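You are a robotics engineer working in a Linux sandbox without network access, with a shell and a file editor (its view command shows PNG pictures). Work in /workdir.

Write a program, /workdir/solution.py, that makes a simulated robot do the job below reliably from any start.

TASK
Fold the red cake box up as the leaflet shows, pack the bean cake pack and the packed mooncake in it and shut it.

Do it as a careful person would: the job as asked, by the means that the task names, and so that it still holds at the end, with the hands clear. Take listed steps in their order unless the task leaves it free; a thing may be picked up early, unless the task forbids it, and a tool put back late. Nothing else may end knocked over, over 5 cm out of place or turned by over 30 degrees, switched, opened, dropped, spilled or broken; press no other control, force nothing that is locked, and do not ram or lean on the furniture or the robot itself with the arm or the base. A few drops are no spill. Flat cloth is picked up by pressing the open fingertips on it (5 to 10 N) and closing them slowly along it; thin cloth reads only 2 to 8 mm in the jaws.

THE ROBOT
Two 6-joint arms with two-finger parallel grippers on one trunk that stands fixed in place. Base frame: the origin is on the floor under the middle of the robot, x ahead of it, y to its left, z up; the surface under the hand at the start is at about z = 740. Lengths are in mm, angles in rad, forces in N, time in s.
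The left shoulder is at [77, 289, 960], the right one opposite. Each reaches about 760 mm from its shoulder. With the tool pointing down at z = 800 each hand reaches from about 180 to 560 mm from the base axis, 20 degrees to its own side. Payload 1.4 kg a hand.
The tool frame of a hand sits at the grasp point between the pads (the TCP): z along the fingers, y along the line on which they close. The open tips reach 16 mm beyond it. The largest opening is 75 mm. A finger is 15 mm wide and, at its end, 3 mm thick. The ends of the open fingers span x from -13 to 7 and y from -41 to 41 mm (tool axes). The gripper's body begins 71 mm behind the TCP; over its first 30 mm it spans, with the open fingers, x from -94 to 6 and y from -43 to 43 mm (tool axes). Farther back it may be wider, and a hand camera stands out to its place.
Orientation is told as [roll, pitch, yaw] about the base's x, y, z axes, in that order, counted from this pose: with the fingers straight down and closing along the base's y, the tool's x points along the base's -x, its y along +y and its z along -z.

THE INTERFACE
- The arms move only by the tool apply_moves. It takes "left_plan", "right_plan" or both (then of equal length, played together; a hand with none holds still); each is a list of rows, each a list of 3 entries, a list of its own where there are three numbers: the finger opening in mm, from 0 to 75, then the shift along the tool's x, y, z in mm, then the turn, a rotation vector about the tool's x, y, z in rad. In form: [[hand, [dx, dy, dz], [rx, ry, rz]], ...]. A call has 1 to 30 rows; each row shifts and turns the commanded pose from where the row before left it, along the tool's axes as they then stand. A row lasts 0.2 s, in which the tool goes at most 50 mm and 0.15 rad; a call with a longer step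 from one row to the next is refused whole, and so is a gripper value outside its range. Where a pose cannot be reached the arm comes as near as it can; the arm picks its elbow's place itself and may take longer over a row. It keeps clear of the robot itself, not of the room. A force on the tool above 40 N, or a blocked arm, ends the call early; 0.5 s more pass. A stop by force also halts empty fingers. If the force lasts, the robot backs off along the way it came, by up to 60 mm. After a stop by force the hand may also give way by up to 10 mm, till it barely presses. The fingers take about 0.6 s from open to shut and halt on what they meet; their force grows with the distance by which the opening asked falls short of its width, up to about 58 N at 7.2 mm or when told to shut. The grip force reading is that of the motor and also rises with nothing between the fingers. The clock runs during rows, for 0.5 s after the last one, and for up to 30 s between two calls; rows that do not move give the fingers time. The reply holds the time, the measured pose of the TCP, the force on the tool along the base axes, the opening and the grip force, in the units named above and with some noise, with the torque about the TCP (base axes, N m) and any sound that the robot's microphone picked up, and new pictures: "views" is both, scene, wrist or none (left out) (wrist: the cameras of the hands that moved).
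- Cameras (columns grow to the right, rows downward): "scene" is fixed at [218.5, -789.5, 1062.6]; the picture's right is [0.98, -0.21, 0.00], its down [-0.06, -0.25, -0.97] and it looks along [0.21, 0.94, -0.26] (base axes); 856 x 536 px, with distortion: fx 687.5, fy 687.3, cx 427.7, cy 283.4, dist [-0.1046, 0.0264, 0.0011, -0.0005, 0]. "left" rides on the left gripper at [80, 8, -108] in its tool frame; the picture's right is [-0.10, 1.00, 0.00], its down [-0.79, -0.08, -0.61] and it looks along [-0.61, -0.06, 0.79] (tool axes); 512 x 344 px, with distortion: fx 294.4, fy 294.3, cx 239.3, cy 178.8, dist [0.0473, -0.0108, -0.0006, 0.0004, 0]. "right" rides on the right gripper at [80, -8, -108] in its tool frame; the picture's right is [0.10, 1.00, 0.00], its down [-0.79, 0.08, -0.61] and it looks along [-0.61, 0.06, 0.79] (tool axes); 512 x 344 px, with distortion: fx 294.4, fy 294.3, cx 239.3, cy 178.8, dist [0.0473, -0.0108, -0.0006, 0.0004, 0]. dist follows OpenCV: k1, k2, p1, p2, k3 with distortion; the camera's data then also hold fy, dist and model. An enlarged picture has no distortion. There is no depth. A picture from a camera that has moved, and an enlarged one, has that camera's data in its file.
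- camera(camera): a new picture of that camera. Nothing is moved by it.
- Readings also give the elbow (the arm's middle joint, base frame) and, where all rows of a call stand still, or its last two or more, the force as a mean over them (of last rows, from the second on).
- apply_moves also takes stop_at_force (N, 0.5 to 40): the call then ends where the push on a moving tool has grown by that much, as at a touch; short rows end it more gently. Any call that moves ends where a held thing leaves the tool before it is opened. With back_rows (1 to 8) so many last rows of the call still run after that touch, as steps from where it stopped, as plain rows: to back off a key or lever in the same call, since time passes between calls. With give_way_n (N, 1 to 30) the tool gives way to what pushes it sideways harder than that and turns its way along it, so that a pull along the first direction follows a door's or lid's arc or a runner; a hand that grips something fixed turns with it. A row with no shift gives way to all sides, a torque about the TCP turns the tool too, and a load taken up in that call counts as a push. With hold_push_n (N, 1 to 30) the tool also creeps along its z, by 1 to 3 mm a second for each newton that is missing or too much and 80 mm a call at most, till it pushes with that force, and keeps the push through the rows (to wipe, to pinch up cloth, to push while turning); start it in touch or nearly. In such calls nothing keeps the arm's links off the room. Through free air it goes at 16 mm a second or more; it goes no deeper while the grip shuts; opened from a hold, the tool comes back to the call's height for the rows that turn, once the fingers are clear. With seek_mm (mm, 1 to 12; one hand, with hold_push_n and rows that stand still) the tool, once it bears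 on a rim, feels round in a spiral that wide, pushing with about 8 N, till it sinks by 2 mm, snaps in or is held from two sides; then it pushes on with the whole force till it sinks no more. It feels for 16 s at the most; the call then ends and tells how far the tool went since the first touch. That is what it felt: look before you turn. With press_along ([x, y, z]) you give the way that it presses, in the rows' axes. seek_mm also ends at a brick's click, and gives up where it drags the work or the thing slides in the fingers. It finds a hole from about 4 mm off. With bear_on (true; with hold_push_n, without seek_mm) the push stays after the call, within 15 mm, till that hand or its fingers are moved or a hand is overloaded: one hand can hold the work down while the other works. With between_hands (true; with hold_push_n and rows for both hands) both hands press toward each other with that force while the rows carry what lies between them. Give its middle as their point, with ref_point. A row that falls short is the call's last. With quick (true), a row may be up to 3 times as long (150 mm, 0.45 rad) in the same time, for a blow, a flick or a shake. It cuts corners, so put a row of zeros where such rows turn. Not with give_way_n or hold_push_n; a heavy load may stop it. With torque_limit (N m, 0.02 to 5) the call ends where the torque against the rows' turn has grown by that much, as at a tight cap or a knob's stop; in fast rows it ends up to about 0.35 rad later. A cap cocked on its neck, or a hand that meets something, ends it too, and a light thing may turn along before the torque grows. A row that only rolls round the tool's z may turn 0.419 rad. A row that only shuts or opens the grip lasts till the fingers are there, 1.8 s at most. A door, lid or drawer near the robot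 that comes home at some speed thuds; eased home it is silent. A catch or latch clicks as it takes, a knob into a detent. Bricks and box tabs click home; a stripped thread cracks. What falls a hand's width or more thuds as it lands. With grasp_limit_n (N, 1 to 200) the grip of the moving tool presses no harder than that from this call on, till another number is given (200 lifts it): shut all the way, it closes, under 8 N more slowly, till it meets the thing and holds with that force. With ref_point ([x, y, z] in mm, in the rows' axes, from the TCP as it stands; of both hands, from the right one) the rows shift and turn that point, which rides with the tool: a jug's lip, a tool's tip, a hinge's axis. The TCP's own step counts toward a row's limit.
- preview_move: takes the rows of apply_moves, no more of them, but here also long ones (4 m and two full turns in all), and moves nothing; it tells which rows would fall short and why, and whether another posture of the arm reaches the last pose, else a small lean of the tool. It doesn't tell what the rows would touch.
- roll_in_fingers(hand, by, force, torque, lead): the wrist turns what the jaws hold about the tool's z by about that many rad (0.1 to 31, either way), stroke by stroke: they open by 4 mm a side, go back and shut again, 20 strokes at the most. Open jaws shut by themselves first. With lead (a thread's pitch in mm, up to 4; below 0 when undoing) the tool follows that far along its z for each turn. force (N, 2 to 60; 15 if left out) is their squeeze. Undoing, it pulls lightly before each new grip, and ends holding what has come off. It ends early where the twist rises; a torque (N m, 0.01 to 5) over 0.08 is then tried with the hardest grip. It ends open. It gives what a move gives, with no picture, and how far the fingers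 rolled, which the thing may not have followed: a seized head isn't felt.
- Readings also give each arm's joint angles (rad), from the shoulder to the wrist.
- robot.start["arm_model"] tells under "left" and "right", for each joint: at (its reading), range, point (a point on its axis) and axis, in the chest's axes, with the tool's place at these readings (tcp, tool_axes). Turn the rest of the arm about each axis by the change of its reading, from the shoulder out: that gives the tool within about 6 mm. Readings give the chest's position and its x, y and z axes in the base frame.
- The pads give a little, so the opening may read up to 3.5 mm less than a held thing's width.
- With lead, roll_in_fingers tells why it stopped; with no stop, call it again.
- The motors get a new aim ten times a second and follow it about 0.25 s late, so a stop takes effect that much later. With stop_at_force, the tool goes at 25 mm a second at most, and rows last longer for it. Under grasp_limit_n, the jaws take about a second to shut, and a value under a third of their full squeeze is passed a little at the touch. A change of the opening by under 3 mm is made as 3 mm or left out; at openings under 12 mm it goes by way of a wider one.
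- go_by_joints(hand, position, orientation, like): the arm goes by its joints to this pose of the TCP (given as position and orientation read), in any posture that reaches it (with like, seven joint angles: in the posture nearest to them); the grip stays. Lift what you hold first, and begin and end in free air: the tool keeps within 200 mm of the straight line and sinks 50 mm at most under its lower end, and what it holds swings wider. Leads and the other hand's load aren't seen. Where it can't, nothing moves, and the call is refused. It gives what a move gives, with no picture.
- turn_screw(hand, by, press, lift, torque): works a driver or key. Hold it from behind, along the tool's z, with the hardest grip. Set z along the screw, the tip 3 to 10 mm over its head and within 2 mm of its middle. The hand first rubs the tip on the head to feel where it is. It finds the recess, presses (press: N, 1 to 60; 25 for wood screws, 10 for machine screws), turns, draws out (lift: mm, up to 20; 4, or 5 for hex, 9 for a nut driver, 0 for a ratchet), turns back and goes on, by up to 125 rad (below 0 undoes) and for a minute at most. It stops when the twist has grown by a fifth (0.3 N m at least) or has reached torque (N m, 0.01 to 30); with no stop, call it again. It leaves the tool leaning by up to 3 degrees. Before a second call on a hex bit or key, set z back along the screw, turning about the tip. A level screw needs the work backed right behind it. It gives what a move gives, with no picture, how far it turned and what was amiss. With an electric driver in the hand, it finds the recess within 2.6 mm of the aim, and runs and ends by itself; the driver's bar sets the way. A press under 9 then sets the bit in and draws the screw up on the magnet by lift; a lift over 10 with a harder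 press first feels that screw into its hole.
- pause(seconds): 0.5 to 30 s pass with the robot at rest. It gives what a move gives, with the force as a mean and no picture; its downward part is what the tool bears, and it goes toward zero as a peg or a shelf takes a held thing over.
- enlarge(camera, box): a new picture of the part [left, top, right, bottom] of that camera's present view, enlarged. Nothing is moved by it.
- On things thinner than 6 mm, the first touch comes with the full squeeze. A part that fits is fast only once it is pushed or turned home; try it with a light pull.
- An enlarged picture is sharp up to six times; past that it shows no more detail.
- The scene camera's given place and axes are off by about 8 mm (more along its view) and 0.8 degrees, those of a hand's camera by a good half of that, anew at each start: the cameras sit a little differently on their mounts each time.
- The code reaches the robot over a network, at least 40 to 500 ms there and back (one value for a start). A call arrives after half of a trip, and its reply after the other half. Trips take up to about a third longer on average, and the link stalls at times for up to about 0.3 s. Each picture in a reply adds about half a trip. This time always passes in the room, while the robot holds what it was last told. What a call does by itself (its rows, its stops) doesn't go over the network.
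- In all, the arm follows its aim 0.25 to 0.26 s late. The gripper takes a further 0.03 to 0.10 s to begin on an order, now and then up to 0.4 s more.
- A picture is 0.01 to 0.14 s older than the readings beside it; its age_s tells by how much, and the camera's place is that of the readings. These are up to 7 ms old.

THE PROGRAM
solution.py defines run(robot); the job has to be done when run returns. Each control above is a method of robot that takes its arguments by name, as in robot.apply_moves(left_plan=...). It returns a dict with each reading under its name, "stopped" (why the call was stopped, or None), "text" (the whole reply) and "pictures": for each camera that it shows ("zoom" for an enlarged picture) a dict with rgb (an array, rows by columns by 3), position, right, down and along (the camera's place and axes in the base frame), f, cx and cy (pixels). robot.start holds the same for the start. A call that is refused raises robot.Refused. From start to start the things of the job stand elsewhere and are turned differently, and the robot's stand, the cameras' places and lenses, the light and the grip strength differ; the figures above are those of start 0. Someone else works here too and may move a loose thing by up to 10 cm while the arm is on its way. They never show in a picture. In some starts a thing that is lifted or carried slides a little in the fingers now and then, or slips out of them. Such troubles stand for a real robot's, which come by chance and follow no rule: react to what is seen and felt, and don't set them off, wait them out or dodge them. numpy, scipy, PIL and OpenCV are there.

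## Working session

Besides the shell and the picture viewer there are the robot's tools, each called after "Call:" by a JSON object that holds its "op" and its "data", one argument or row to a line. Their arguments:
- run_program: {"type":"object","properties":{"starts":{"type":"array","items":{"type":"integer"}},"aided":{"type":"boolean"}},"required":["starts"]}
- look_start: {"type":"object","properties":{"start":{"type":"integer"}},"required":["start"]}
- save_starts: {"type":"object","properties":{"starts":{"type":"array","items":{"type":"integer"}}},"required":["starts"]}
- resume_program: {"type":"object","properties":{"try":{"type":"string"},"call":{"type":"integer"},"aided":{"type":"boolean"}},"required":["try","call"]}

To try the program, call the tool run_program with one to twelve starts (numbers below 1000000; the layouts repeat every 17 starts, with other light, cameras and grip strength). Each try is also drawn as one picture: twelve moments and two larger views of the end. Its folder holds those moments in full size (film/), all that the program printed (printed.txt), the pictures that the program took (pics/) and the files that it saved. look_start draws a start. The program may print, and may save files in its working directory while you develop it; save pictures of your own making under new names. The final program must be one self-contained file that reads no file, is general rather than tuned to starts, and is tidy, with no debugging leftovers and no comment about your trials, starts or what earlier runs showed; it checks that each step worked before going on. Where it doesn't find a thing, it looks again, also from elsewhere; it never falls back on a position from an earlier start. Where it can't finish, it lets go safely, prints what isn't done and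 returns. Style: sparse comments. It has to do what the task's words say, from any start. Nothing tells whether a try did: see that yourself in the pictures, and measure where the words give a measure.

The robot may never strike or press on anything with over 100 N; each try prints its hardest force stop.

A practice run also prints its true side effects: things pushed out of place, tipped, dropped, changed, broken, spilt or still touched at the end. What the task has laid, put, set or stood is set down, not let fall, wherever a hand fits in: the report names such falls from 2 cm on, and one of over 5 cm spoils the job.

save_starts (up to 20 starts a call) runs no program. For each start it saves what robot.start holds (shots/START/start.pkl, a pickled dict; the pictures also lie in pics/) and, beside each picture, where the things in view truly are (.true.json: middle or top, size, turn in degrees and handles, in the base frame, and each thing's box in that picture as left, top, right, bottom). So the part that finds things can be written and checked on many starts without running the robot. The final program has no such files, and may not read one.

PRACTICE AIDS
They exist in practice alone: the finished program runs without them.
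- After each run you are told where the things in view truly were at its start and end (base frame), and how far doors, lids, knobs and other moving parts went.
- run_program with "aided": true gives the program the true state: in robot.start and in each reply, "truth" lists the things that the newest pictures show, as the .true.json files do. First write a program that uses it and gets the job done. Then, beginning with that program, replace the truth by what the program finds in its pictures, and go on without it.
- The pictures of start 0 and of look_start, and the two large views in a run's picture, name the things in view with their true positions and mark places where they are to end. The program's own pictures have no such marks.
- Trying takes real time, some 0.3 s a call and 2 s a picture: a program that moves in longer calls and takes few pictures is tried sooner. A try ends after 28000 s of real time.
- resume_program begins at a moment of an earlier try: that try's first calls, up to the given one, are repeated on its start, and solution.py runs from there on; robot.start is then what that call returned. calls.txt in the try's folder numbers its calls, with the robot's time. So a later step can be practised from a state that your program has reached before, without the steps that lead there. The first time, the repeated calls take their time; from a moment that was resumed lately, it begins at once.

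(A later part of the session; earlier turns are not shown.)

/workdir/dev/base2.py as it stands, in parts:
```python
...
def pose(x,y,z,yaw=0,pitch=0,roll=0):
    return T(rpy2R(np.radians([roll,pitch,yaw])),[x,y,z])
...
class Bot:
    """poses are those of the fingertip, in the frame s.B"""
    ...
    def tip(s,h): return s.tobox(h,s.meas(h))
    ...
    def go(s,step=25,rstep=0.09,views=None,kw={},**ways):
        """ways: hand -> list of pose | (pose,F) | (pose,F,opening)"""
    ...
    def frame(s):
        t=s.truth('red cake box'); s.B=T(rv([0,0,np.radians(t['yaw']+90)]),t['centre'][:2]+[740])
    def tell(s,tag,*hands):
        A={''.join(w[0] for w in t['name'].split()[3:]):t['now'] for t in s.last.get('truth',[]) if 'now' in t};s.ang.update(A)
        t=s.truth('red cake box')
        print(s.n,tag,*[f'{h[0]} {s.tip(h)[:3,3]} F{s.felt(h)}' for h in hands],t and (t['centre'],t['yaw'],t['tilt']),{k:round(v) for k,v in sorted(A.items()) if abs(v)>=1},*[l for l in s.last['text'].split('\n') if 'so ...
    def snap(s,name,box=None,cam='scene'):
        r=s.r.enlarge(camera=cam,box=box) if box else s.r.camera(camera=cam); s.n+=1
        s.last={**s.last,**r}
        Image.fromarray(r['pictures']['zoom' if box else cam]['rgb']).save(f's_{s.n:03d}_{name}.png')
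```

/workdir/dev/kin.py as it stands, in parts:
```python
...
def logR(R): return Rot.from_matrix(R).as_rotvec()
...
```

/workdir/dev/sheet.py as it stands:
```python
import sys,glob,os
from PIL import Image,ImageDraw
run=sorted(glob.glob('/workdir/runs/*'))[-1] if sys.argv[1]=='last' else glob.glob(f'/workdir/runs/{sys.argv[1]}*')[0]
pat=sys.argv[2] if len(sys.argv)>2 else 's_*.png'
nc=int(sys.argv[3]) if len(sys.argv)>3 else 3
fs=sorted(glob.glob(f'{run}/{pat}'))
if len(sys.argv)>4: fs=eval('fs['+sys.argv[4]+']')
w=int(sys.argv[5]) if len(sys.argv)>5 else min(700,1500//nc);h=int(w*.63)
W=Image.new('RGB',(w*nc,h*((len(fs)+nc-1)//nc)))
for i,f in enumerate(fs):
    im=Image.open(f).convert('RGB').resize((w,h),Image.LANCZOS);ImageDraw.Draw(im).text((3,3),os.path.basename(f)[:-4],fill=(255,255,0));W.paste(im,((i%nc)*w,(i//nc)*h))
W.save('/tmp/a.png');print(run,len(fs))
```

```bash
cd /workdir
cat > solution.py <<'E'
import sys; sys.path.insert(0,'/workdir/dev')
from base2 import *
ZB=[250,200,570,400]
def run(robot):
    b=Bot(robot); b.frame()
    for h,o,sg in (('right','left',-1),('left','right',1)):
      for uu,nm,F,RO,spin in ((-90,'fe',1.5,10,0),(90,'be',2.5,20,25)):
        nm=h[0]+nm
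        b.go(**{o:(pose(uu,-sg*15,40,0,0,sg*25),None,0),h:(pose(uu,sg*165,40,0,0,-sg*RO),None,0)})
        b.go(**{o:[pose(uu,-sg*15,3,0,0,sg*25),(None,[0,0,-12])],h:[pose(uu,sg*158,2,0,0,-sg*RO)]},step=10,views='scene')
        def arc(a,R=57,F=F,ro=RO,p=0,off=0): 
            a=np.radians(a); return pose(uu,sg*(85+R*np.cos(a)+off*np.sin(a)),R*np.sin(a)-off*np.cos(a),0,p,-sg*ro),[0,-sg*F*np.cos(a),-F*np.sin(a)+.3]
        p0=10 if spin else 0
        for k in range(3):
            b.go(**{h:[(pose(uu,sg*155,0,0,p0,-sg*RO),[0,0,-2]),(pose(uu,sg*143,0,0,p0,-sg*RO),[0,-sg*1.5,-2]),(None,[0,-sg*(F+1.5),-2])]},step=4); b.tell('edge',h)
            b.go(**{h:[arc(0,p=p0),arc(5,p=p0),arc(10,p=p0-spin/2),arc(15,p=p0-spin)]},step=3); b.tell('a15',h)
            b.go(**{h:[arc(a,p=p0-spin) for a in (20,25,30,35,40,45)]},step=3); b.tell('a45',h)
            ok=b.ang.get(nm,0)>20
            b.go(**{h:[pose(uu,sg*160,45,0,0,-sg*RO),pose(uu,sg*160,5,0,0,-sg*RO)]}); b.tell('off')
            if ok: break
        if ok:
            b.go(**{h:[pose(uu,sg*145,2,0,0,-sg*30)]})
            for top in ((90,120,150,172) if uu<0 else (176,)):
                b.go(**{h:[arc(a,47,0,30,0,3)[0] for a in list(range(10,top,10))+[top]]},step=10); b.tell(f'top{top}',h)
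                b.go(**{h:[arc(a,50,0,30,0,8)[0] for a in range(top-10,19,-20)]}); b.tell('back')
            b.go(**{h:[pose(uu,sg*160,30,0,0,-sg*20)]})
        b.go(**{h:pose(uu,sg*165,90,0,0,-sg*20),o:[None,pose(uu,-sg*15,90,0,0,sg*25)]})
    b.snap('end',ZB)
E
```

```text
(no output)
```

Call:
{"op": "run_program", "data": {
  "starts": [0],
  "aided": true
}}

```text
start 0: the program crashed; ended at 5 s after 2 calls; force stops 0; side effects: none; picture: runs/012_start0/film.png
truly, at the start (base frame, mm): red cake box middle [356.0, 134.0, 741.0], turned -89.0 degrees; bean cake pack middle [359.0, -225.0, 750.0], turned 109.0 degrees; red cake box inside top [360.0, 134.0, 743.0], turned -89.0 degrees; packed mooncake middle [267.0, -178.0, 751.0], turned 124.0 degrees; red cake box front wall middle [261.0, 132.0, 741.0], turned to 0.0 degrees (shut 90.0, open 0.0); red cake box right outer wall middle [359.0, 11.0, 741.0], turned to 0.0 degrees (shut 90.0, open 0.0); red cake box right front ear middle [264.0, 19.0, 741.0], turned to -0.0 degrees (shut 90.0, open 0.0); red cake box right wall top middle [360.0, -26.0, 741.0], turned to 0.0 degrees (shut 90.0, open 0.0); red cake box back wall middle [452.0, 136.0, 741.0], turned to -0.0 degrees (shut 90.0, open 0.0); red cake box left front ear middle [260.0, 244.0, 741.0], turned to -0.0 degrees (shut 90.0, open 0.0); red cake box right back ear middle [453.0, 23.0, 741.0], turned to 0.0 degrees (shut 90.0, open 0.0); red cake box left outer wall middle [354.0, 256.0, 741.0], turned to 0.0 degrees (shut 90.0, open 0.0); red cake box right inner wall middle [360.0, -63.0, 741.0], turned to 0.0 degrees (shut 90.0, open 0.0); red cake box left wall top middle [353.0, 294.0, 741.0], turned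 to 0.0 degrees (shut 90.0, open 0.0); red cake box left back ear middle [448.0, 248.0, 741.0], turned to 0.0 degrees (shut 90.0, open 0.0); red cake box lid middle [546.0, 138.0, 741.0], turned to -0.0 degrees (shut 90.0, open 0.0)
truly, at the end (base frame, mm): red cake box middle [356.0, 134.0, 741.0], turned -89.0 degrees; bean cake pack middle [359.0, -225.0, 750.0], turned 109.0 degrees; red cake box inside top [360.0, 134.0, 743.0], turned -89.0 degrees; packed mooncake middle [267.0, -178.0, 751.0], turned 124.0 degrees; red cake box front wall middle [261.0, 132.0, 741.0], turned to 0.0 degrees (shut 90.0, open 0.0); red cake box right front ear middle [264.0, 19.0, 741.0], turned to -0.0 degrees (shut 90.0, open 0.0); red cake box left front ear middle [260.0, 244.0, 741.0], turned to -0.0 degrees (shut 90.0, open 0.0); red cake box right wall top middle [360.0, -26.0, 741.0], turned to 0.0 degrees (shut 90.0, open 0.0); red cake box right inner wall middle [360.0, -63.0, 741.0], turned to 0.0 degrees (shut 90.0, open 0.0); red cake box right outer wall middle [359.0, 11.0, 741.0], turned to 0.0 degrees (shut 90.0, open 0.0); red cake box left outer wall middle [354.0, 256.0, 741.0], turned to 0.0 degrees (shut 90.0, open 0.0); red cake box left wall top middle [353.0, 294.0, 741.0], turned to 0.0 degrees (shut 90.0, open 0.0); red cake box back wall middle [452.0, 136.0, 741.0], turned to -0.0 degrees (shut 90.0, open 0.0); red cake box right back ear middle [453.0, 23.0, 741.0], turned to 0.0 degrees (shut 90.0, open 0.0); red cake box left inner wall middle [352.0, 330.0, 741.0], turned to 0.0 degrees (shut 90.0, open 0.0); red cake box left back ear middle [448.0, 248.0, 741.0], turned to 0.0 degrees (shut 90.0, open 0.0)
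truly, parts that move: red cake box front wall turns from 90 (shut) to 0 (open) degrees: 0 at the start, 0 to 0 on the way, 0 at the end; red cake box right outer wall turns from 90 (shut) to 0 (open) degrees: 0 at the start, 0 to 0 on the way, 0 at the end; red cake box right front ear turns from 90 (shut) to 0 (open) degrees: -0 at the start, -0 to -0 on the way, -0 at the end; red cake box right wall top turns from 90 (shut) to 0 (open) degrees: 0 at the start, 0 to 0 on the way, 0 at the end; red cake box back wall turns from 90 (shut) to 0 (open) degrees: -0 at the start, -0 to -0 on the way, -0 at the end; red cake box left front ear turns from 90 (shut) to 0 (open) degrees: -0 at the start, -0 to -0 on the way, -0 at the end; red cake box right back ear turns from 90 (shut) to 0 (open) degrees: 0 at the start, 0 to 0 on the way, 0 at the end; red cake box left outer wall turns from 90 (shut) to 0 (open) degrees: 0 at the start, 0 to 0 on the way, 0 at the end
Traceback (most recent call last):
  File "solution.py", line 10, in run
    b.go(**{o:[pose(uu,-sg*15,3,0,0,sg*25),(None,[0,0,-12])],h:[pose(uu,sg*158,2,0,0,-sg*RO)]},step=10,views='scene')
    ~~~~^^^^^^^^^^^^^^^^^^^^^^^^^^^^^^^^^^^^^^^^^^^^^^^^^^^^^^^^^^^^^^^^^^^^^^^^^^^^^^^^^^^^^^^^^^^^^^^^^^^^^^^^^^^^^
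  File "/workdir/dev/base2.py", line 80, in go
    return s.run(paths,views,**kw)
           ~~~~~^^^^^^^^^^^^^^^^^^
  File "/workdir/dev/base2.py", line 59, in run
    if bad: raise Short(bad)
            ^^^^^^^^^^^^^^^^
base2.Short: ["left hand out of reach, approached as far as the arm can: row 5 (row 5: the arm would meet the robot's body; short by 3.0 mm and 0.017 rad)"]
```

```bash
cd /workdir; ls; ls dev runs; cat dev/kin.py; cat dev/base2.py
```

```text
dev
pics
runs
shots
solution.py
start0
dev:
__pycache__
base0.py
base1.py
base2.py
cam0.py
fit_outline.py
kin.py
sheet.py
st_e1.pkl

runs:
002_start1
003_start0
004_start0
005_start0
006_start0
007_start0
008_start0
009_start0
010_start0
011_start0
012_start0
import numpy as np
from scipy.spatial.transform import Rotation as Rot
R0=np.diag([-1.,1,-1])
IDX=[0,1,3,4,5,6]
def rpy2R(o): return Rot.from_euler('xyz',o).as_matrix()@R0
def R2rpy(R): return Rot.from_matrix(R@R0).as_euler('xyz')
def rv(v): return Rot.from_rotvec(v).as_matrix()
def logR(R): return Rot.from_matrix(R).as_rotvec()
def T(R,p):
    M=np.eye(4);M[:3,:3]=R;M[:3,3]=p;return M
def rod(a,t):
    K=np.array([[0,-a[2],a[1]],[a[2],0,-a[0]],[-a[1],a[0],0]])
    return np.eye(3)+np.sin(t)*K+(1-np.cos(t))*K@K
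class Kin:
    def __init__(s,start,h):
        m=start['arm_model'][h]
        C=np.array(start['chest axes']).T; c=np.array(start['chest position'])
        s.q0=np.array(m['at'])[IDX]; s.rng=np.array(m['range'])[IDX]
        s.pt=np.array(m['point'])[IDX]@C.T+c
        ax=np.array(m['axis'])[IDX]@C.T; s.ax=ax/np.linalg.norm(ax,axis=1)[:,None]
        s.T0=T(Rot.from_matrix(C@np.array(m['tool_axes']).T).as_matrix(),C@m['tcp']+c)
    def fk(s,q,jac=False):
        R=np.eye(3);p=np.zeros(3);A=[];P=[]
        for i in range(6):
            A.append(R@s.ax[i]);P.append(R@s.pt[i]+p)
            r=rod(s.ax[i],q[i]-s.q0[i])
            p=p+R@(s.pt[i]-r@s.pt[i]);R=R@r
        M=T(R,p)@s.T0
        if not jac: return M
        A=np.array(A);P=np.array(P)
        return M,np.vstack([np.cross(A,M[:3,3]-P).T,A.T]),P
    def ik(s,M,q,n=30):
        q=np.array(q,float)
        for _ in range(n):
            N,J,_p=s.fk(q,True)
            e=np.r_[M[:3,3]-N[:3,3],200*logR(M[:3,:3]@N[:3,:3].T)]
            if np.abs(e).max()<1e-3: break
            J[3:]*=200
            d=np.linalg.solve(J.T@J+4*np.eye(6),J.T@e)
            q+=d*min(1,0.4/np.abs(d).max())
        return q,np.linalg.norm(e)
import numpy as np, pickle
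from kin import *
from PIL import Image
np.set_printoptions(precision=1,suppress=True,linewidth=200)
H=('left','right')
KP=np.array([80,80,80,10,10,10.])
UP=np.array([5,10,8,7,8,6])*1e-3; DN=np.array([5,16,6,10,7,7])*1e-3
TIP=np.array([-1.,0,16])
class Short(Exception): pass
def lerp(A,B,t): return T(A[:3,:3]@rv(t*logR(A[:3,:3].T@B[:3,:3])),A[:3,3]+t*(B[:3,3]-A[:3,3]))
def pose(x,y,z,yaw=0,pitch=0,roll=0):
    return T(rpy2R(np.radians([roll,pitch,yaw])),[x,y,z])
TT=T(np.eye(3),TIP); TTi=np.linalg.inv(TT)
class Bot:
    """poses are those of the fingertip, in the frame s.B"""
    def __init__(s,robot,state=None):
        s.r=robot; s.last=robot.start; s.log=[]; s.n=0; s.ang={}
        if state:
            s.__dict__.update(pickle.load(open(f'/workdir/dev/st_{state}.pkl','rb'))); return
        s.K={h:Kin(robot.start,h) for h in H}
        s.B=np.eye(4); s.off={h:np.zeros(3) for h in H}
        s.cmd={h:s.meas(h) for h in H}; s.op={h:75 for h in H}
        s.qd={h:s.q(h) for h in H}; s.lead={h:np.zeros(6) for h in H}; s.F={h:np.zeros(3) for h in H}
    def save(s,name):
        s.last={k:v for k,v in s.last.items() if k!='pictures'}
        pickle.dump({k:v for k,v in s.__dict__.items() if k not in('r','log')},open(f'/workdir/dev/st_{name}.pkl','wb')); print('saved',name,'call',s.n)
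    def meas(s,h): return T(rpy2R(s.last[h+'_orientation']),s.last[h+'_position'])
    def tobox(s,h,M):
        M=np.linalg.inv(s.B)@M@TT; M[:3,3]+=s.off[h]; return M
    def tip(s,h): return s.tobox(h,s.meas(h))
    def want(s,h): return s.tobox(h,s.K[h].fk(s.qd[h]))
    def q(s,h): return s.K[h].ik(s.meas(h),np.array(s.last[h+'_joint angles'])[IDX])[0]
    def felt(s,h):
        q=s.q(h);qc=s.K[h].ik(s.cmd[h],q)[0];J=s.K[h].fk(q,True)[1][:3]/1000
        w=1/(KP*(UP+DN)/2)
        return s.B[:3,:3].T@np.linalg.lstsq(J.T*w[:,None],w*KP*(qc-q),rcond=None)[0]
    def run(s,paths,views=None,**kw):
        plans={};ends={}
        for h,P in paths.items():
            K=s.K[h];q=s.qd[h];A=s.cmd[h];rows=[];E=[]
            for M,F,op in P:
                M=M.copy();M[:3,3]-=s.off[h]
                qn,e=K.ik(s.B@M@TTi,q)
                if e>1 or (qn<K.rng[:,0]).any() or (qn>K.rng[:,1]).any(): raise Short(f'{h} ik {e:.1f} {np.round(qn*100)} at {M[:3,3]}')
                s.lead[h]=np.clip(s.lead[h]+3*(qn-q),-DN,UP);q=qn
                N,J,_=K.fk(q,True);Fw=s.B[:3,:3]@F
                tau=J.T@np.r_[Fw/1000,np.cross(N[:3,:3]@TIP,Fw)/1000]
                C=K.fk(q+s.lead[h]+tau/KP)
                rows.append([float(op),(A[:3,:3].T@(C[:3,3]-A[:3,3])).tolist(),logR(A[:3,:3].T@C[:3,:3]).tolist()]);A=C;E.append(C)
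            s.qd[h]=q;s.F[h]=np.array(F,float);s.op[h]=op;plans[h]=rows;ends[h]=E
        n=len(rows)
        for i in range(0,n,30):
            k=dict(kw)
            if views and i+30>=n: k['views']=views
            s.last=s.r.apply_moves(**{h+'_plan':p[i:i+30] for h,p in plans.items()},**k); s.n+=1
            for h in plans: s.cmd[h]=ends[h][min(n,i+30)-1]
            s.log.append(({h:s.cmd[h].copy() for h in H},s.last))
            bad=[f'{k}: {v}' for k,v in s.last.items() if 'out of reach' in k]+([s.last['stopped']] if s.last['stopped'] else [])
            if bad: raise Short(bad)
        return s.last
    def go(s,step=25,rstep=0.09,views=None,kw={},**ways):
        """ways: hand -> list of pose | (pose,F) | (pose,F,opening)"""
        W={}
        for h,L in ways.items():
            if not isinstance(L,list): L=[L]
            cur=(s.want(h),s.F[h],s.op[h]);W[h]=[cur]
            for w in L:
                w=w if isinstance(w,tuple) else (w,)
                cur=(w[0] if w[0] is not None else cur[0],np.array(w[1],float) if len(w)>1 and w[1] is not None else np.zeros(3),w[2] if len(w)>2 else cur[2]);W[h].append(cur)
        m=max(len(w) for w in W.values());paths={h:[] for h in W}
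        for h in W: W[h]+=[W[h][-1]]*(m-len(W[h]))
        for i in range(1,m):
            n=1
            for h in W:
                a,b=W[h][i-1],W[h][i]
                n=max(n,int(np.ceil(np.linalg.norm(a[0][:3,3]-b[0][:3,3])/step)),int(np.ceil(np.linalg.norm(logR(a[0][:3,:3].T@b[0][:3,:3]))/rstep)),int(np.ceil(np.linalg.norm(a[1]-b[1])/2)))
            for h in W:
                a,b=W[h][i-1],W[h][i]
                paths[h]+=[(lerp(a[0],b[0],t),a[1]+t*(b[1]-a[1]),b[2]) for t in np.arange(1,n+1)/n]
        return s.run(paths,views,**kw)
    def truth(s,name):
        for t in s.last.get('truth',[]):
            if t['name']==name: return t
    def frame(s):
        t=s.truth('red cake box'); s.B=T(rv([0,0,np.radians(t['yaw']+90)]),t['centre'][:2]+[740])
    def tell(s,tag,*hands):
        A={''.join(w[0] for w in t['name'].split()[3:]):t['now'] for t in s.last.get('truth',[]) if 'now' in t};s.ang.update(A)
        t=s.truth('red cake box')
        print(s.n,tag,*[f'{h[0]} {s.tip(h)[:3,3]} F{s.felt(h)}' for h in hands],t and (t['centre'],t['yaw'],t['tilt']),{k:round(v) for k,v in sorted(A.items()) if abs(v)>=1},*[l for l in s.last['text'].split('\n') if 'sound' in l or 'hear' in l or 'click' in l])
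    def snap(s,name,box=None,cam='scene'):
        r=s.r.enlarge(camera=cam,box=box) if box else s.r.camera(camera=cam); s.n+=1
        s.last={**s.last,**r}
        Image.fromarray(r['pictures']['zoom' if box else cam]['rgb']).save(f's_{s.n:03d}_{name}.png')
```

```bash
cd /workdir; cat solution.py; cat dev/cam0.py; cat dev/fit_outline.py; cat dev/sheet.py
```

```text
import sys; sys.path.insert(0,'/workdir/dev')
from base2 import *
ZB=[250,200,570,400]
def run(robot):
    b=Bot(robot); b.frame()
    for h,o,sg in (('right','left',-1),('left','right',1)):
      for uu,nm,F,RO,spin in ((-90,'fe',1.5,10,0),(90,'be',2.5,20,25)):
        nm=h[0]+nm
        b.go(**{o:(pose(uu,-sg*15,40,0,0,sg*25),None,0),h:(pose(uu,sg*165,40,0,0,-sg*RO),None,0)})
        b.go(**{o:[pose(uu,-sg*15,3,0,0,sg*25),(None,[0,0,-12])],h:[pose(uu,sg*158,2,0,0,-sg*RO)]},step=10,views='scene')
        def arc(a,R=57,F=F,ro=RO,p=0,off=0): 
            a=np.radians(a); return pose(uu,sg*(85+R*np.cos(a)+off*np.sin(a)),R*np.sin(a)-off*np.cos(a),0,p,-sg*ro),[0,-sg*F*np.cos(a),-F*np.sin(a)+.3]
        p0=10 if spin else 0
        for k in range(3):
            b.go(**{h:[(pose(uu,sg*155,0,0,p0,-sg*RO),[0,0,-2]),(pose(uu,sg*143,0,0,p0,-sg*RO),[0,-sg*1.5,-2]),(None,[0,-sg*(F+1.5),-2])]},step=4); b.tell('edge',h)
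            b.go(**{h:[arc(0,p=p0),arc(5,p=p0),arc(10,p=p0-spin/2),arc(15,p=p0-spin)]},step=3); b.tell('a15',h)
            b.go(**{h:[arc(a,p=p0-spin) for a in (20,25,30,35,40,45)]},step=3); b.tell('a45',h)
            ok=b.ang.get(nm,0)>20
            b.go(**{h:[pose(uu,sg*160,45,0,0,-sg*RO),pose(uu,sg*160,5,0,0,-sg*RO)]}); b.tell('off')
            if ok: break
        if ok:
            b.go(**{h:[pose(uu,sg*145,2,0,0,-sg*30)]})
            for top in ((90,120,150,172) if uu<0 else (176,)):
                b.go(**{h:[arc(a,47,0,30,0,3)[0] for a in list(range(10,top,10))+[top]]},step=10); b.tell(f'top{top}',h)
                b.go(**{h:[arc(a,50,0,30,0,8)[0] for a in range(top-10,19,-20)]}); b.tell('back')
            b.go(**{h:[pose(uu,sg*160,30,0,0,-sg*20)]})
        b.go(**{h:pose(uu,sg*165,90,0,0,-sg*20),o:[None,pose(uu,-sg*15,90,0,0,sg*25)]})
    b.snap('end',ZB)
import numpy as np, cv2
from kin import *
class Cam:
    def __init__(s,p):
        s.rgb=p['rgb']; R=np.array([p['right'],p['down'],p['along']]).T
        s.T=T(Rot.from_matrix(R).as_matrix(),p['position'])
        s.f=p['f'];s.fy=p.get('fy',p['f']);s.cx=p['cx'];s.cy=p['cy'];s.d=np.array(p.get('dist',np.zeros(5)),float)
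    def proj(s,P,Tc=None):
        Tc=s.T if Tc is None else Tc
        Q=(np.asarray(P,float)-Tc[:3,3])@Tc[:3,:3]
        z=np.maximum(Q[...,2],1e-3);x=Q[...,0]/z;y=Q[...,1]/z;r=np.minimum(x*x+y*y,2.0);k1,k2,p1,p2,k3=s.d
        g=1+k1*r+k2*r*r+k3*r**3
        return np.stack([s.f*(x*g+2*p1*x*y+p2*(r+2*x*x))+s.cx,s.fy*(y*g+p1*(r+2*y*y)+2*p2*x*y)+s.cy],-1)
def rect(c,B,Tc=None,sc=2.5,z=3,ur=(-150,330),vr=(-250,250)):
    u=np.arange(ur[1],ur[0],-1/sc);v=np.arange(vr[1],vr[0],-1/sc)
    U,V=np.meshgrid(u,v,indexing='ij');P=np.stack([U,V,U*0+z],-1)@B[:3,:3].T+B[:3,3]
    m=c.proj(P,Tc).astype(np.float32)
    return cv2.remap(c.rgb,m[...,0],m[...,1],cv2.INTER_CUBIC)
import sys; sys.path.insert(0,'/workdir/dev')
import pickle
from cam0 import *
from PIL import Image
from scipy.optimize import least_squares
np.set_printoptions(precision=2,suppress=True,linewidth=200)
st,log,Z=pickle.load(open('runs/004_start0/log.pkl','rb'))
B=T(rv([0,0,np.radians(1.1)]),[356.3,133.6,740])
segs=[((-129,15),(-129,80)),((-128,88),(-128,112)),((-126,121),(-116,137)),((-110,140),(-72,140)),((-58,168),(-56.5,224)),((58,168),(56.5,224)),((-16,228),(16,228)),((-54,228),(-46,228)),((46,228),(54,228)),((110,140),(72,140)),((126,121),(116,137)),((188,133),(219,133)),((224,128),(241,85)),((254,72),(292,72)),((309.5,0),(309.5,52))]
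P=[];N=[]
for a,b in segs:
    a=np.array(a,float);b=np.array(b,float);L=np.linalg.norm(b-a);t=(b-a)/L
    for s in np.linspace(0,1,max(2,int(L/3))):
        for m in (1,-1):
            P.append(np.r_[(a+s*(b-a))*[1,m],3]);N.append([t[1],-t[0]*m,0])
P=np.array(P)@B[:3,:3].T+B[:3,3];N=np.array(N)@B[:3,:3].T
def fit(cams):
    Tc=cams[0].T.copy()
    for rad in (22,12,6,3,3):
        obs=[]
        for c in cams:
            f=c.rgb.astype(np.float32);red=(f[...,0]-f[...,1])/(f.sum(2)+30);dark=(f.max(2)<85).astype(np.float32)
            s=np.linspace(-rad,rad,61);uv=c.proj(P[:,None]+s[None,:,None]*N[:,None],Tc).astype(np.float32)
            pr=cv2.remap(cv2.GaussianBlur(red,(0,0),1),uv[...,0],uv[...,1],cv2.INTER_LINEAR,borderValue=np.nan)
            dk=cv2.remap(dark,uv[...,0],uv[...,1],cv2.INTER_LINEAR).max(1)
            ok=np.isfinite(pr).all(1)&(dk<.5)&(np.abs(pr[:,0]-pr[:,-1])>0.2)
            w=np.abs(np.diff(pr,axis=1))**3;k=(w*(s[1:]+s[:-1])/2).sum(1)/w.sum(1)
            obs.append((c,ok,c.proj(P[ok]+k[ok,None]*N[ok],Tc)))
        def res(x):
            M=Tc@T(rv(x[3:]/300),x[:3]);o=[]
            for c,ok,uv in obs:
                a=c.proj(P[ok],M);t=c.proj(P[ok]+np.cross(N[ok],[0,0,1]),M)-a;t/=np.linalg.norm(t,axis=1)[:,None]
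                d=uv-a;o.append((d[:,0]*t[:,1]-d[:,1]*t[:,0])*294/c.f)
            return np.r_[np.concatenate(o),x*0.05]
        r=least_squares(res,np.zeros(6),loss='soft_l1',f_scale=.5);Tc=Tc@T(rv(r.x[3:]/300),r.x[:3])
    print(len(r.fun),np.std(r.fun),Tc[:3,3]-cams[0].T[:3,3],np.degrees(logR(Tc[:3,:3]@cams[0].T[:3,:3].T)))
    return Tc
ims=[]
for i in (1,2,3,4,5):
    cams=[Cam(z) for j,c,z in Z if j==i and c=='left']
    Tc=fit(cams)
    for c in cams:
        im=rect(c,B,Tc,sc=3.5,ur=(-140,320),vr=(-240,240)).astype(np.float32)
        im[im.max(2)<100]=np.nan; ims.append(im.astype(np.float16))
im=np.nan_to_num(np.nanmean(np.array(ims),0)).astype(np.uint8)
Image.fromarray(im).save('/tmp/rect.png')
im=im[:,:900].copy()
for u in range(-140,320,10):
    y=int((320-u)*3.5)
    for v in range(0,240,10): cv2.circle(im,(int((240-v)*3.5),y),2 if u%50==0 and v%50==0 else 1,(255,255,255) if u%50==0 or v%50==0 else (0,0,0),-1)
    if u%50==0: cv2.putText(im,str(u),(850,y+4),0,.5,(255,255,255))
for v in range(0,240,50): cv2.putText(im,str(v),(int((240-v)*3.5)-10,20),0,.5,(255,255,255))
Image.fromarray(im).save('/tmp/a.png')
import sys,glob,os
from PIL import Image,ImageDraw
run=sorted(glob.glob('/workdir/runs/*'))[-1] if sys.argv[1]=='last' else glob.glob(f'/workdir/runs/{sys.argv[1]}*')[0]
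pat=sys.argv[2] if len(sys.argv)>2 else 's_*.png'
nc=int(sys.argv[3]) if len(sys.argv)>3 else 3
fs=sorted(glob.glob(f'{run}/{pat}'))
if len(sys.argv)>4: fs=eval('fs['+sys.argv[4]+']')
w=int(sys.argv[5]) if len(sys.argv)>5 else min(700,1500//nc);h=int(w*.63)
W=Image.new('RGB',(w*nc,h*((len(fs)+nc-1)//nc)))
for i,f in enumerate(fs):
    im=Image.open(f).convert('RGB').resize((w,h),Image.LANCZOS);ImageDraw.Draw(im).text((3,3),os.path.basename(f)[:-4],fill=(255,255,0));W.paste(im,((i%nc)*w,(i//nc)*h))
W.save('/tmp/a.png');print(run,len(fs))
```

View /workdir/start0/pics/000_scene.png

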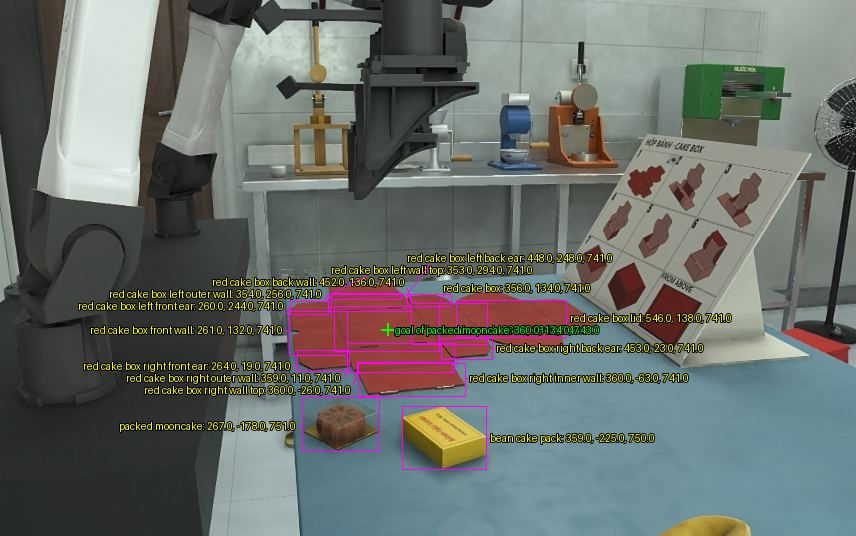

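View /workdir/start0/pics/000_left.png

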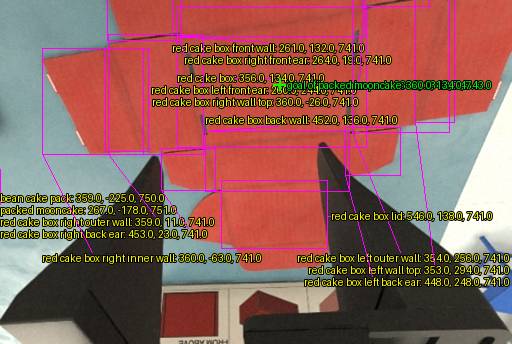

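```bash
cd /workdir; ls shots/0 shots/0/pics runs/012_start0 runs/011_start0; cat runs/011_start0/printed.txt | head -50; python3 - <<'E'
import json,glob
for s in range(17):
    T={}
    for f in glob.glob(f'shots/{s}/pics/*.true.json'):
        j=json.load(open(f))
        L=j if isinstance(j,list) else j.get('things',j)
        for t in L: T[t['name']]=t
    print(s,[(n[:6],[round(x) for x in T[n].get('centre',T[n].get('top'))[:2]],round(T[n].get('yaw',0))) for n in ('red cake box','bean cake pack','packed mooncake') if n in T], [n for n in T if 'cake' not in n])
E
```

```text
runs/011_start0:
calls.txt
film
film.png
pics
printed.txt
s_030_top.png
s_033_top.png
s_036_top.png
s_039_top.png
s_042_top.png
solution.py

runs/012_start0:
calls.txt
film
film.png
pics
printed.txt
solution.py

shots/0:
pics
start.pkl

shots/0/pics:
000_left.json
000_left.png
000_left.true.json
000_right.json
000_right.png
000_right.true.json
000_scene.json
000_scene.png
000_scene.true.json
28 back r [  -1.8 -151.5    8.2] F[ 0.7  3.4 -2.4] ([356.0, 137.0, 741.0], -89.0, 0) {'riw': 13, 'row': 15, 'rwt': 32}
29 top60 r [  -1.3 -122.8   47.4] F[ 0.1  2.7 -0.7] ([356.0, 137.0, 741.0], -89.0, 0) {'riw': 5, 'row': 51, 'rwt': 16}
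31 back r [  -0.3 -146.7   24.8] F[ 0.  -0.2  0.7] ([356.0, 137.0, 741.0], -89.0, 0) {'riw': 7, 'row': 31, 'rwt': 21}
32 top90 r [ -3.3 -93.2  57.1] F[ 0.4  3.  -1. ] ([356.0, 137.0, 741.0], -89.0, 0) {'riw': 5, 'row': 81, 'rwt': 16}
34 back r [   0.4 -147.8   18.3] F[ 0.7  1.1 -0.9] ([356.0, 137.0, 741.0], -89.0, 0) {'riw': 11, 'row': 23, 'rwt': 28}
35 top110 r [ -2.9 -71.   55.2] F[ 0.7  2.7 -1.1] ([356.0, 137.0, 741.0], -89.0, 0) {'riw': 5, 'row': 104, 'rwt': 16}
37 back r [  -2.2 -148.2   13.5] F[ 0.6 -0.5  1.2] ([356.0, 137.0, 741.0], -89.0, 0) {'riw': 5, 'row': 52, 'rwt': 16}
38 top130 r [ -3.1 -52.9  48. ] F[ 0.6  2.6 -1.4] ([356.0, 137.0, 741.0], -89.0, 0) {'riw': 5, 'row': 125, 'rwt': 16}
40 back r [  -2.3 -148.    14. ] F[ 0.9 -0.1  0.9] ([356.0, 137.0, 741.0], -89.0, 0) {'riw': 5, 'row': 64, 'rwt': 16}
41 top150 r [ -3.8 -41.6  39.3] F[ 1.3  5.7 -4. ] ([356.0, 137.0, 741.0], -89.0, 0) {'riw': 1, 'row': 140, 'rwt': 8}
43 back r [  -3.7 -147.9   13.6] F[ 0.7 -1.4  2.1] ([356.0, 137.0, 741.0], -89.0, 0) {'riw': 3, 'row': 75, 'rwt': 12}
43 pause ([356.0, 137.0, 741.0], -89.0, 0) {'riw': 3, 'row': 75, 'rwt': 12}
43 pause ([356.0, 137.0, 741.0], -89.0, 0) {'riw': 3, 'row': 75, 'rwt': 12}
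0 [('red ca', [356, 134], -89), ('bean c', [359, -225], 109), ('packed', [267, -178], 124)] []
1 [('red ca', [379, 122], -80), ('bean c', [292, -196], 46), ('packed', [425, -250], -151)] []
2 [('red ca', [383, 148], -70), ('bean c', [421, -172], -59), ('packed', [596, -11], 10)] ['yellow t-shirt']
3 [('red ca', [412, 86], -84), ('bean c', [474, -263], -105), ('packed', [382, -238], -31)] []
4 [('red ca', [336, 132], -71), ('bean c', [290, -262], 28), ('packed', [319, -171], 93)] []
5 [('red ca', [271, 136], -88), ('bean c', [502, -81], 90), ('packed', [364, -229], 138)] []
6 [('red ca', [318, 136], -94), ('bean c', [357, -264], 72), ('packed', [236, -146], -1)] []
7 [('red ca', [407, 87], -89), ('bean c', [609, -89], -141), ('packed', [374, -236], -12)] []
8 [('red ca', [222, 234], -84), ('bean c', [267, -43], -3), ('packed', [356, 37], 10)] []
9 [('red ca', [311, 195], -92), ('bean c', [317, -83], -63), ('packed', [537, -97], 52)] ['yellow t-shirt']
10 [('red ca', [391, 180], -104), ('bean c', [476, -198], -91), ('packed', [324, -206], 41)] []
11 [('red ca', [298, -2], -90), ('bean c', [460, -225], -129), ('packed', [354, -341], 140)] []
12 [('red ca', [325, 46], -87), ('bean c', [509, -232], 88), ('packed', [331, -347], 177)] []
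13 [('red ca', [431, 265], -81), ('bean c', [468, -48], -32), ('packed', [363, -38], -28)] ['yellow t-shirt']
14 [('red ca', [288, 208], -67), ('bean c', [301, -202], 52), ('packed', [252, -75], 11)] []
15 [('red ca', [321, 102], -92), ('bean c', [218, -178], -93), ('packed', [496, -256], 56)] []
16 [('red ca', [313, 169], -83), ('bean c', [511, -170], 4), ('packed', [360, -186], -173)] []
```

```bash
cd /workdir; cat > solution.py <<'E'
import sys,re; sys.path.insert(0,'/workdir/dev')
from base2 import *
def scan(b,h,poses):
    A=b.cmd[h];rows=[]
    for M in poses:
        C=M@TTi
        rows.append([b.op[h],(A[:3,:3].T@(C[:3,3]-A[:3,3])).tolist(),logR(A[:3,:3].T@C[:3,:3]).tolist()]);A=C
    return b.r.preview_move(**{h+'_plan':rows})['text']
def run(robot):
    b=Bot(robot)
    b.go(right=(pose(300,-400,900),None,0),left=(pose(340,100,850),None,0))
    xs=np.arange(330,100,-8)
    first=True
    for y,z in ((0,742),(80,742),(200,742),(80,800),(80,860)):
        for o in ((0,0,0),(0,-22,0),(0,0,-30),(-90,0,0),(-90,0,20),(-45,-20,0)):
            t=scan(b,'left',[pose(x,y,z,*o) for x in xs])
            if first: print(t); first=False
            m=re.search(r'rows? (\d+)',t)
            print(y,z,o,xs[int(m.group(1))-1] if m else None,t[:150].replace('\n',' '))
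E
```

```text
(no output)
```

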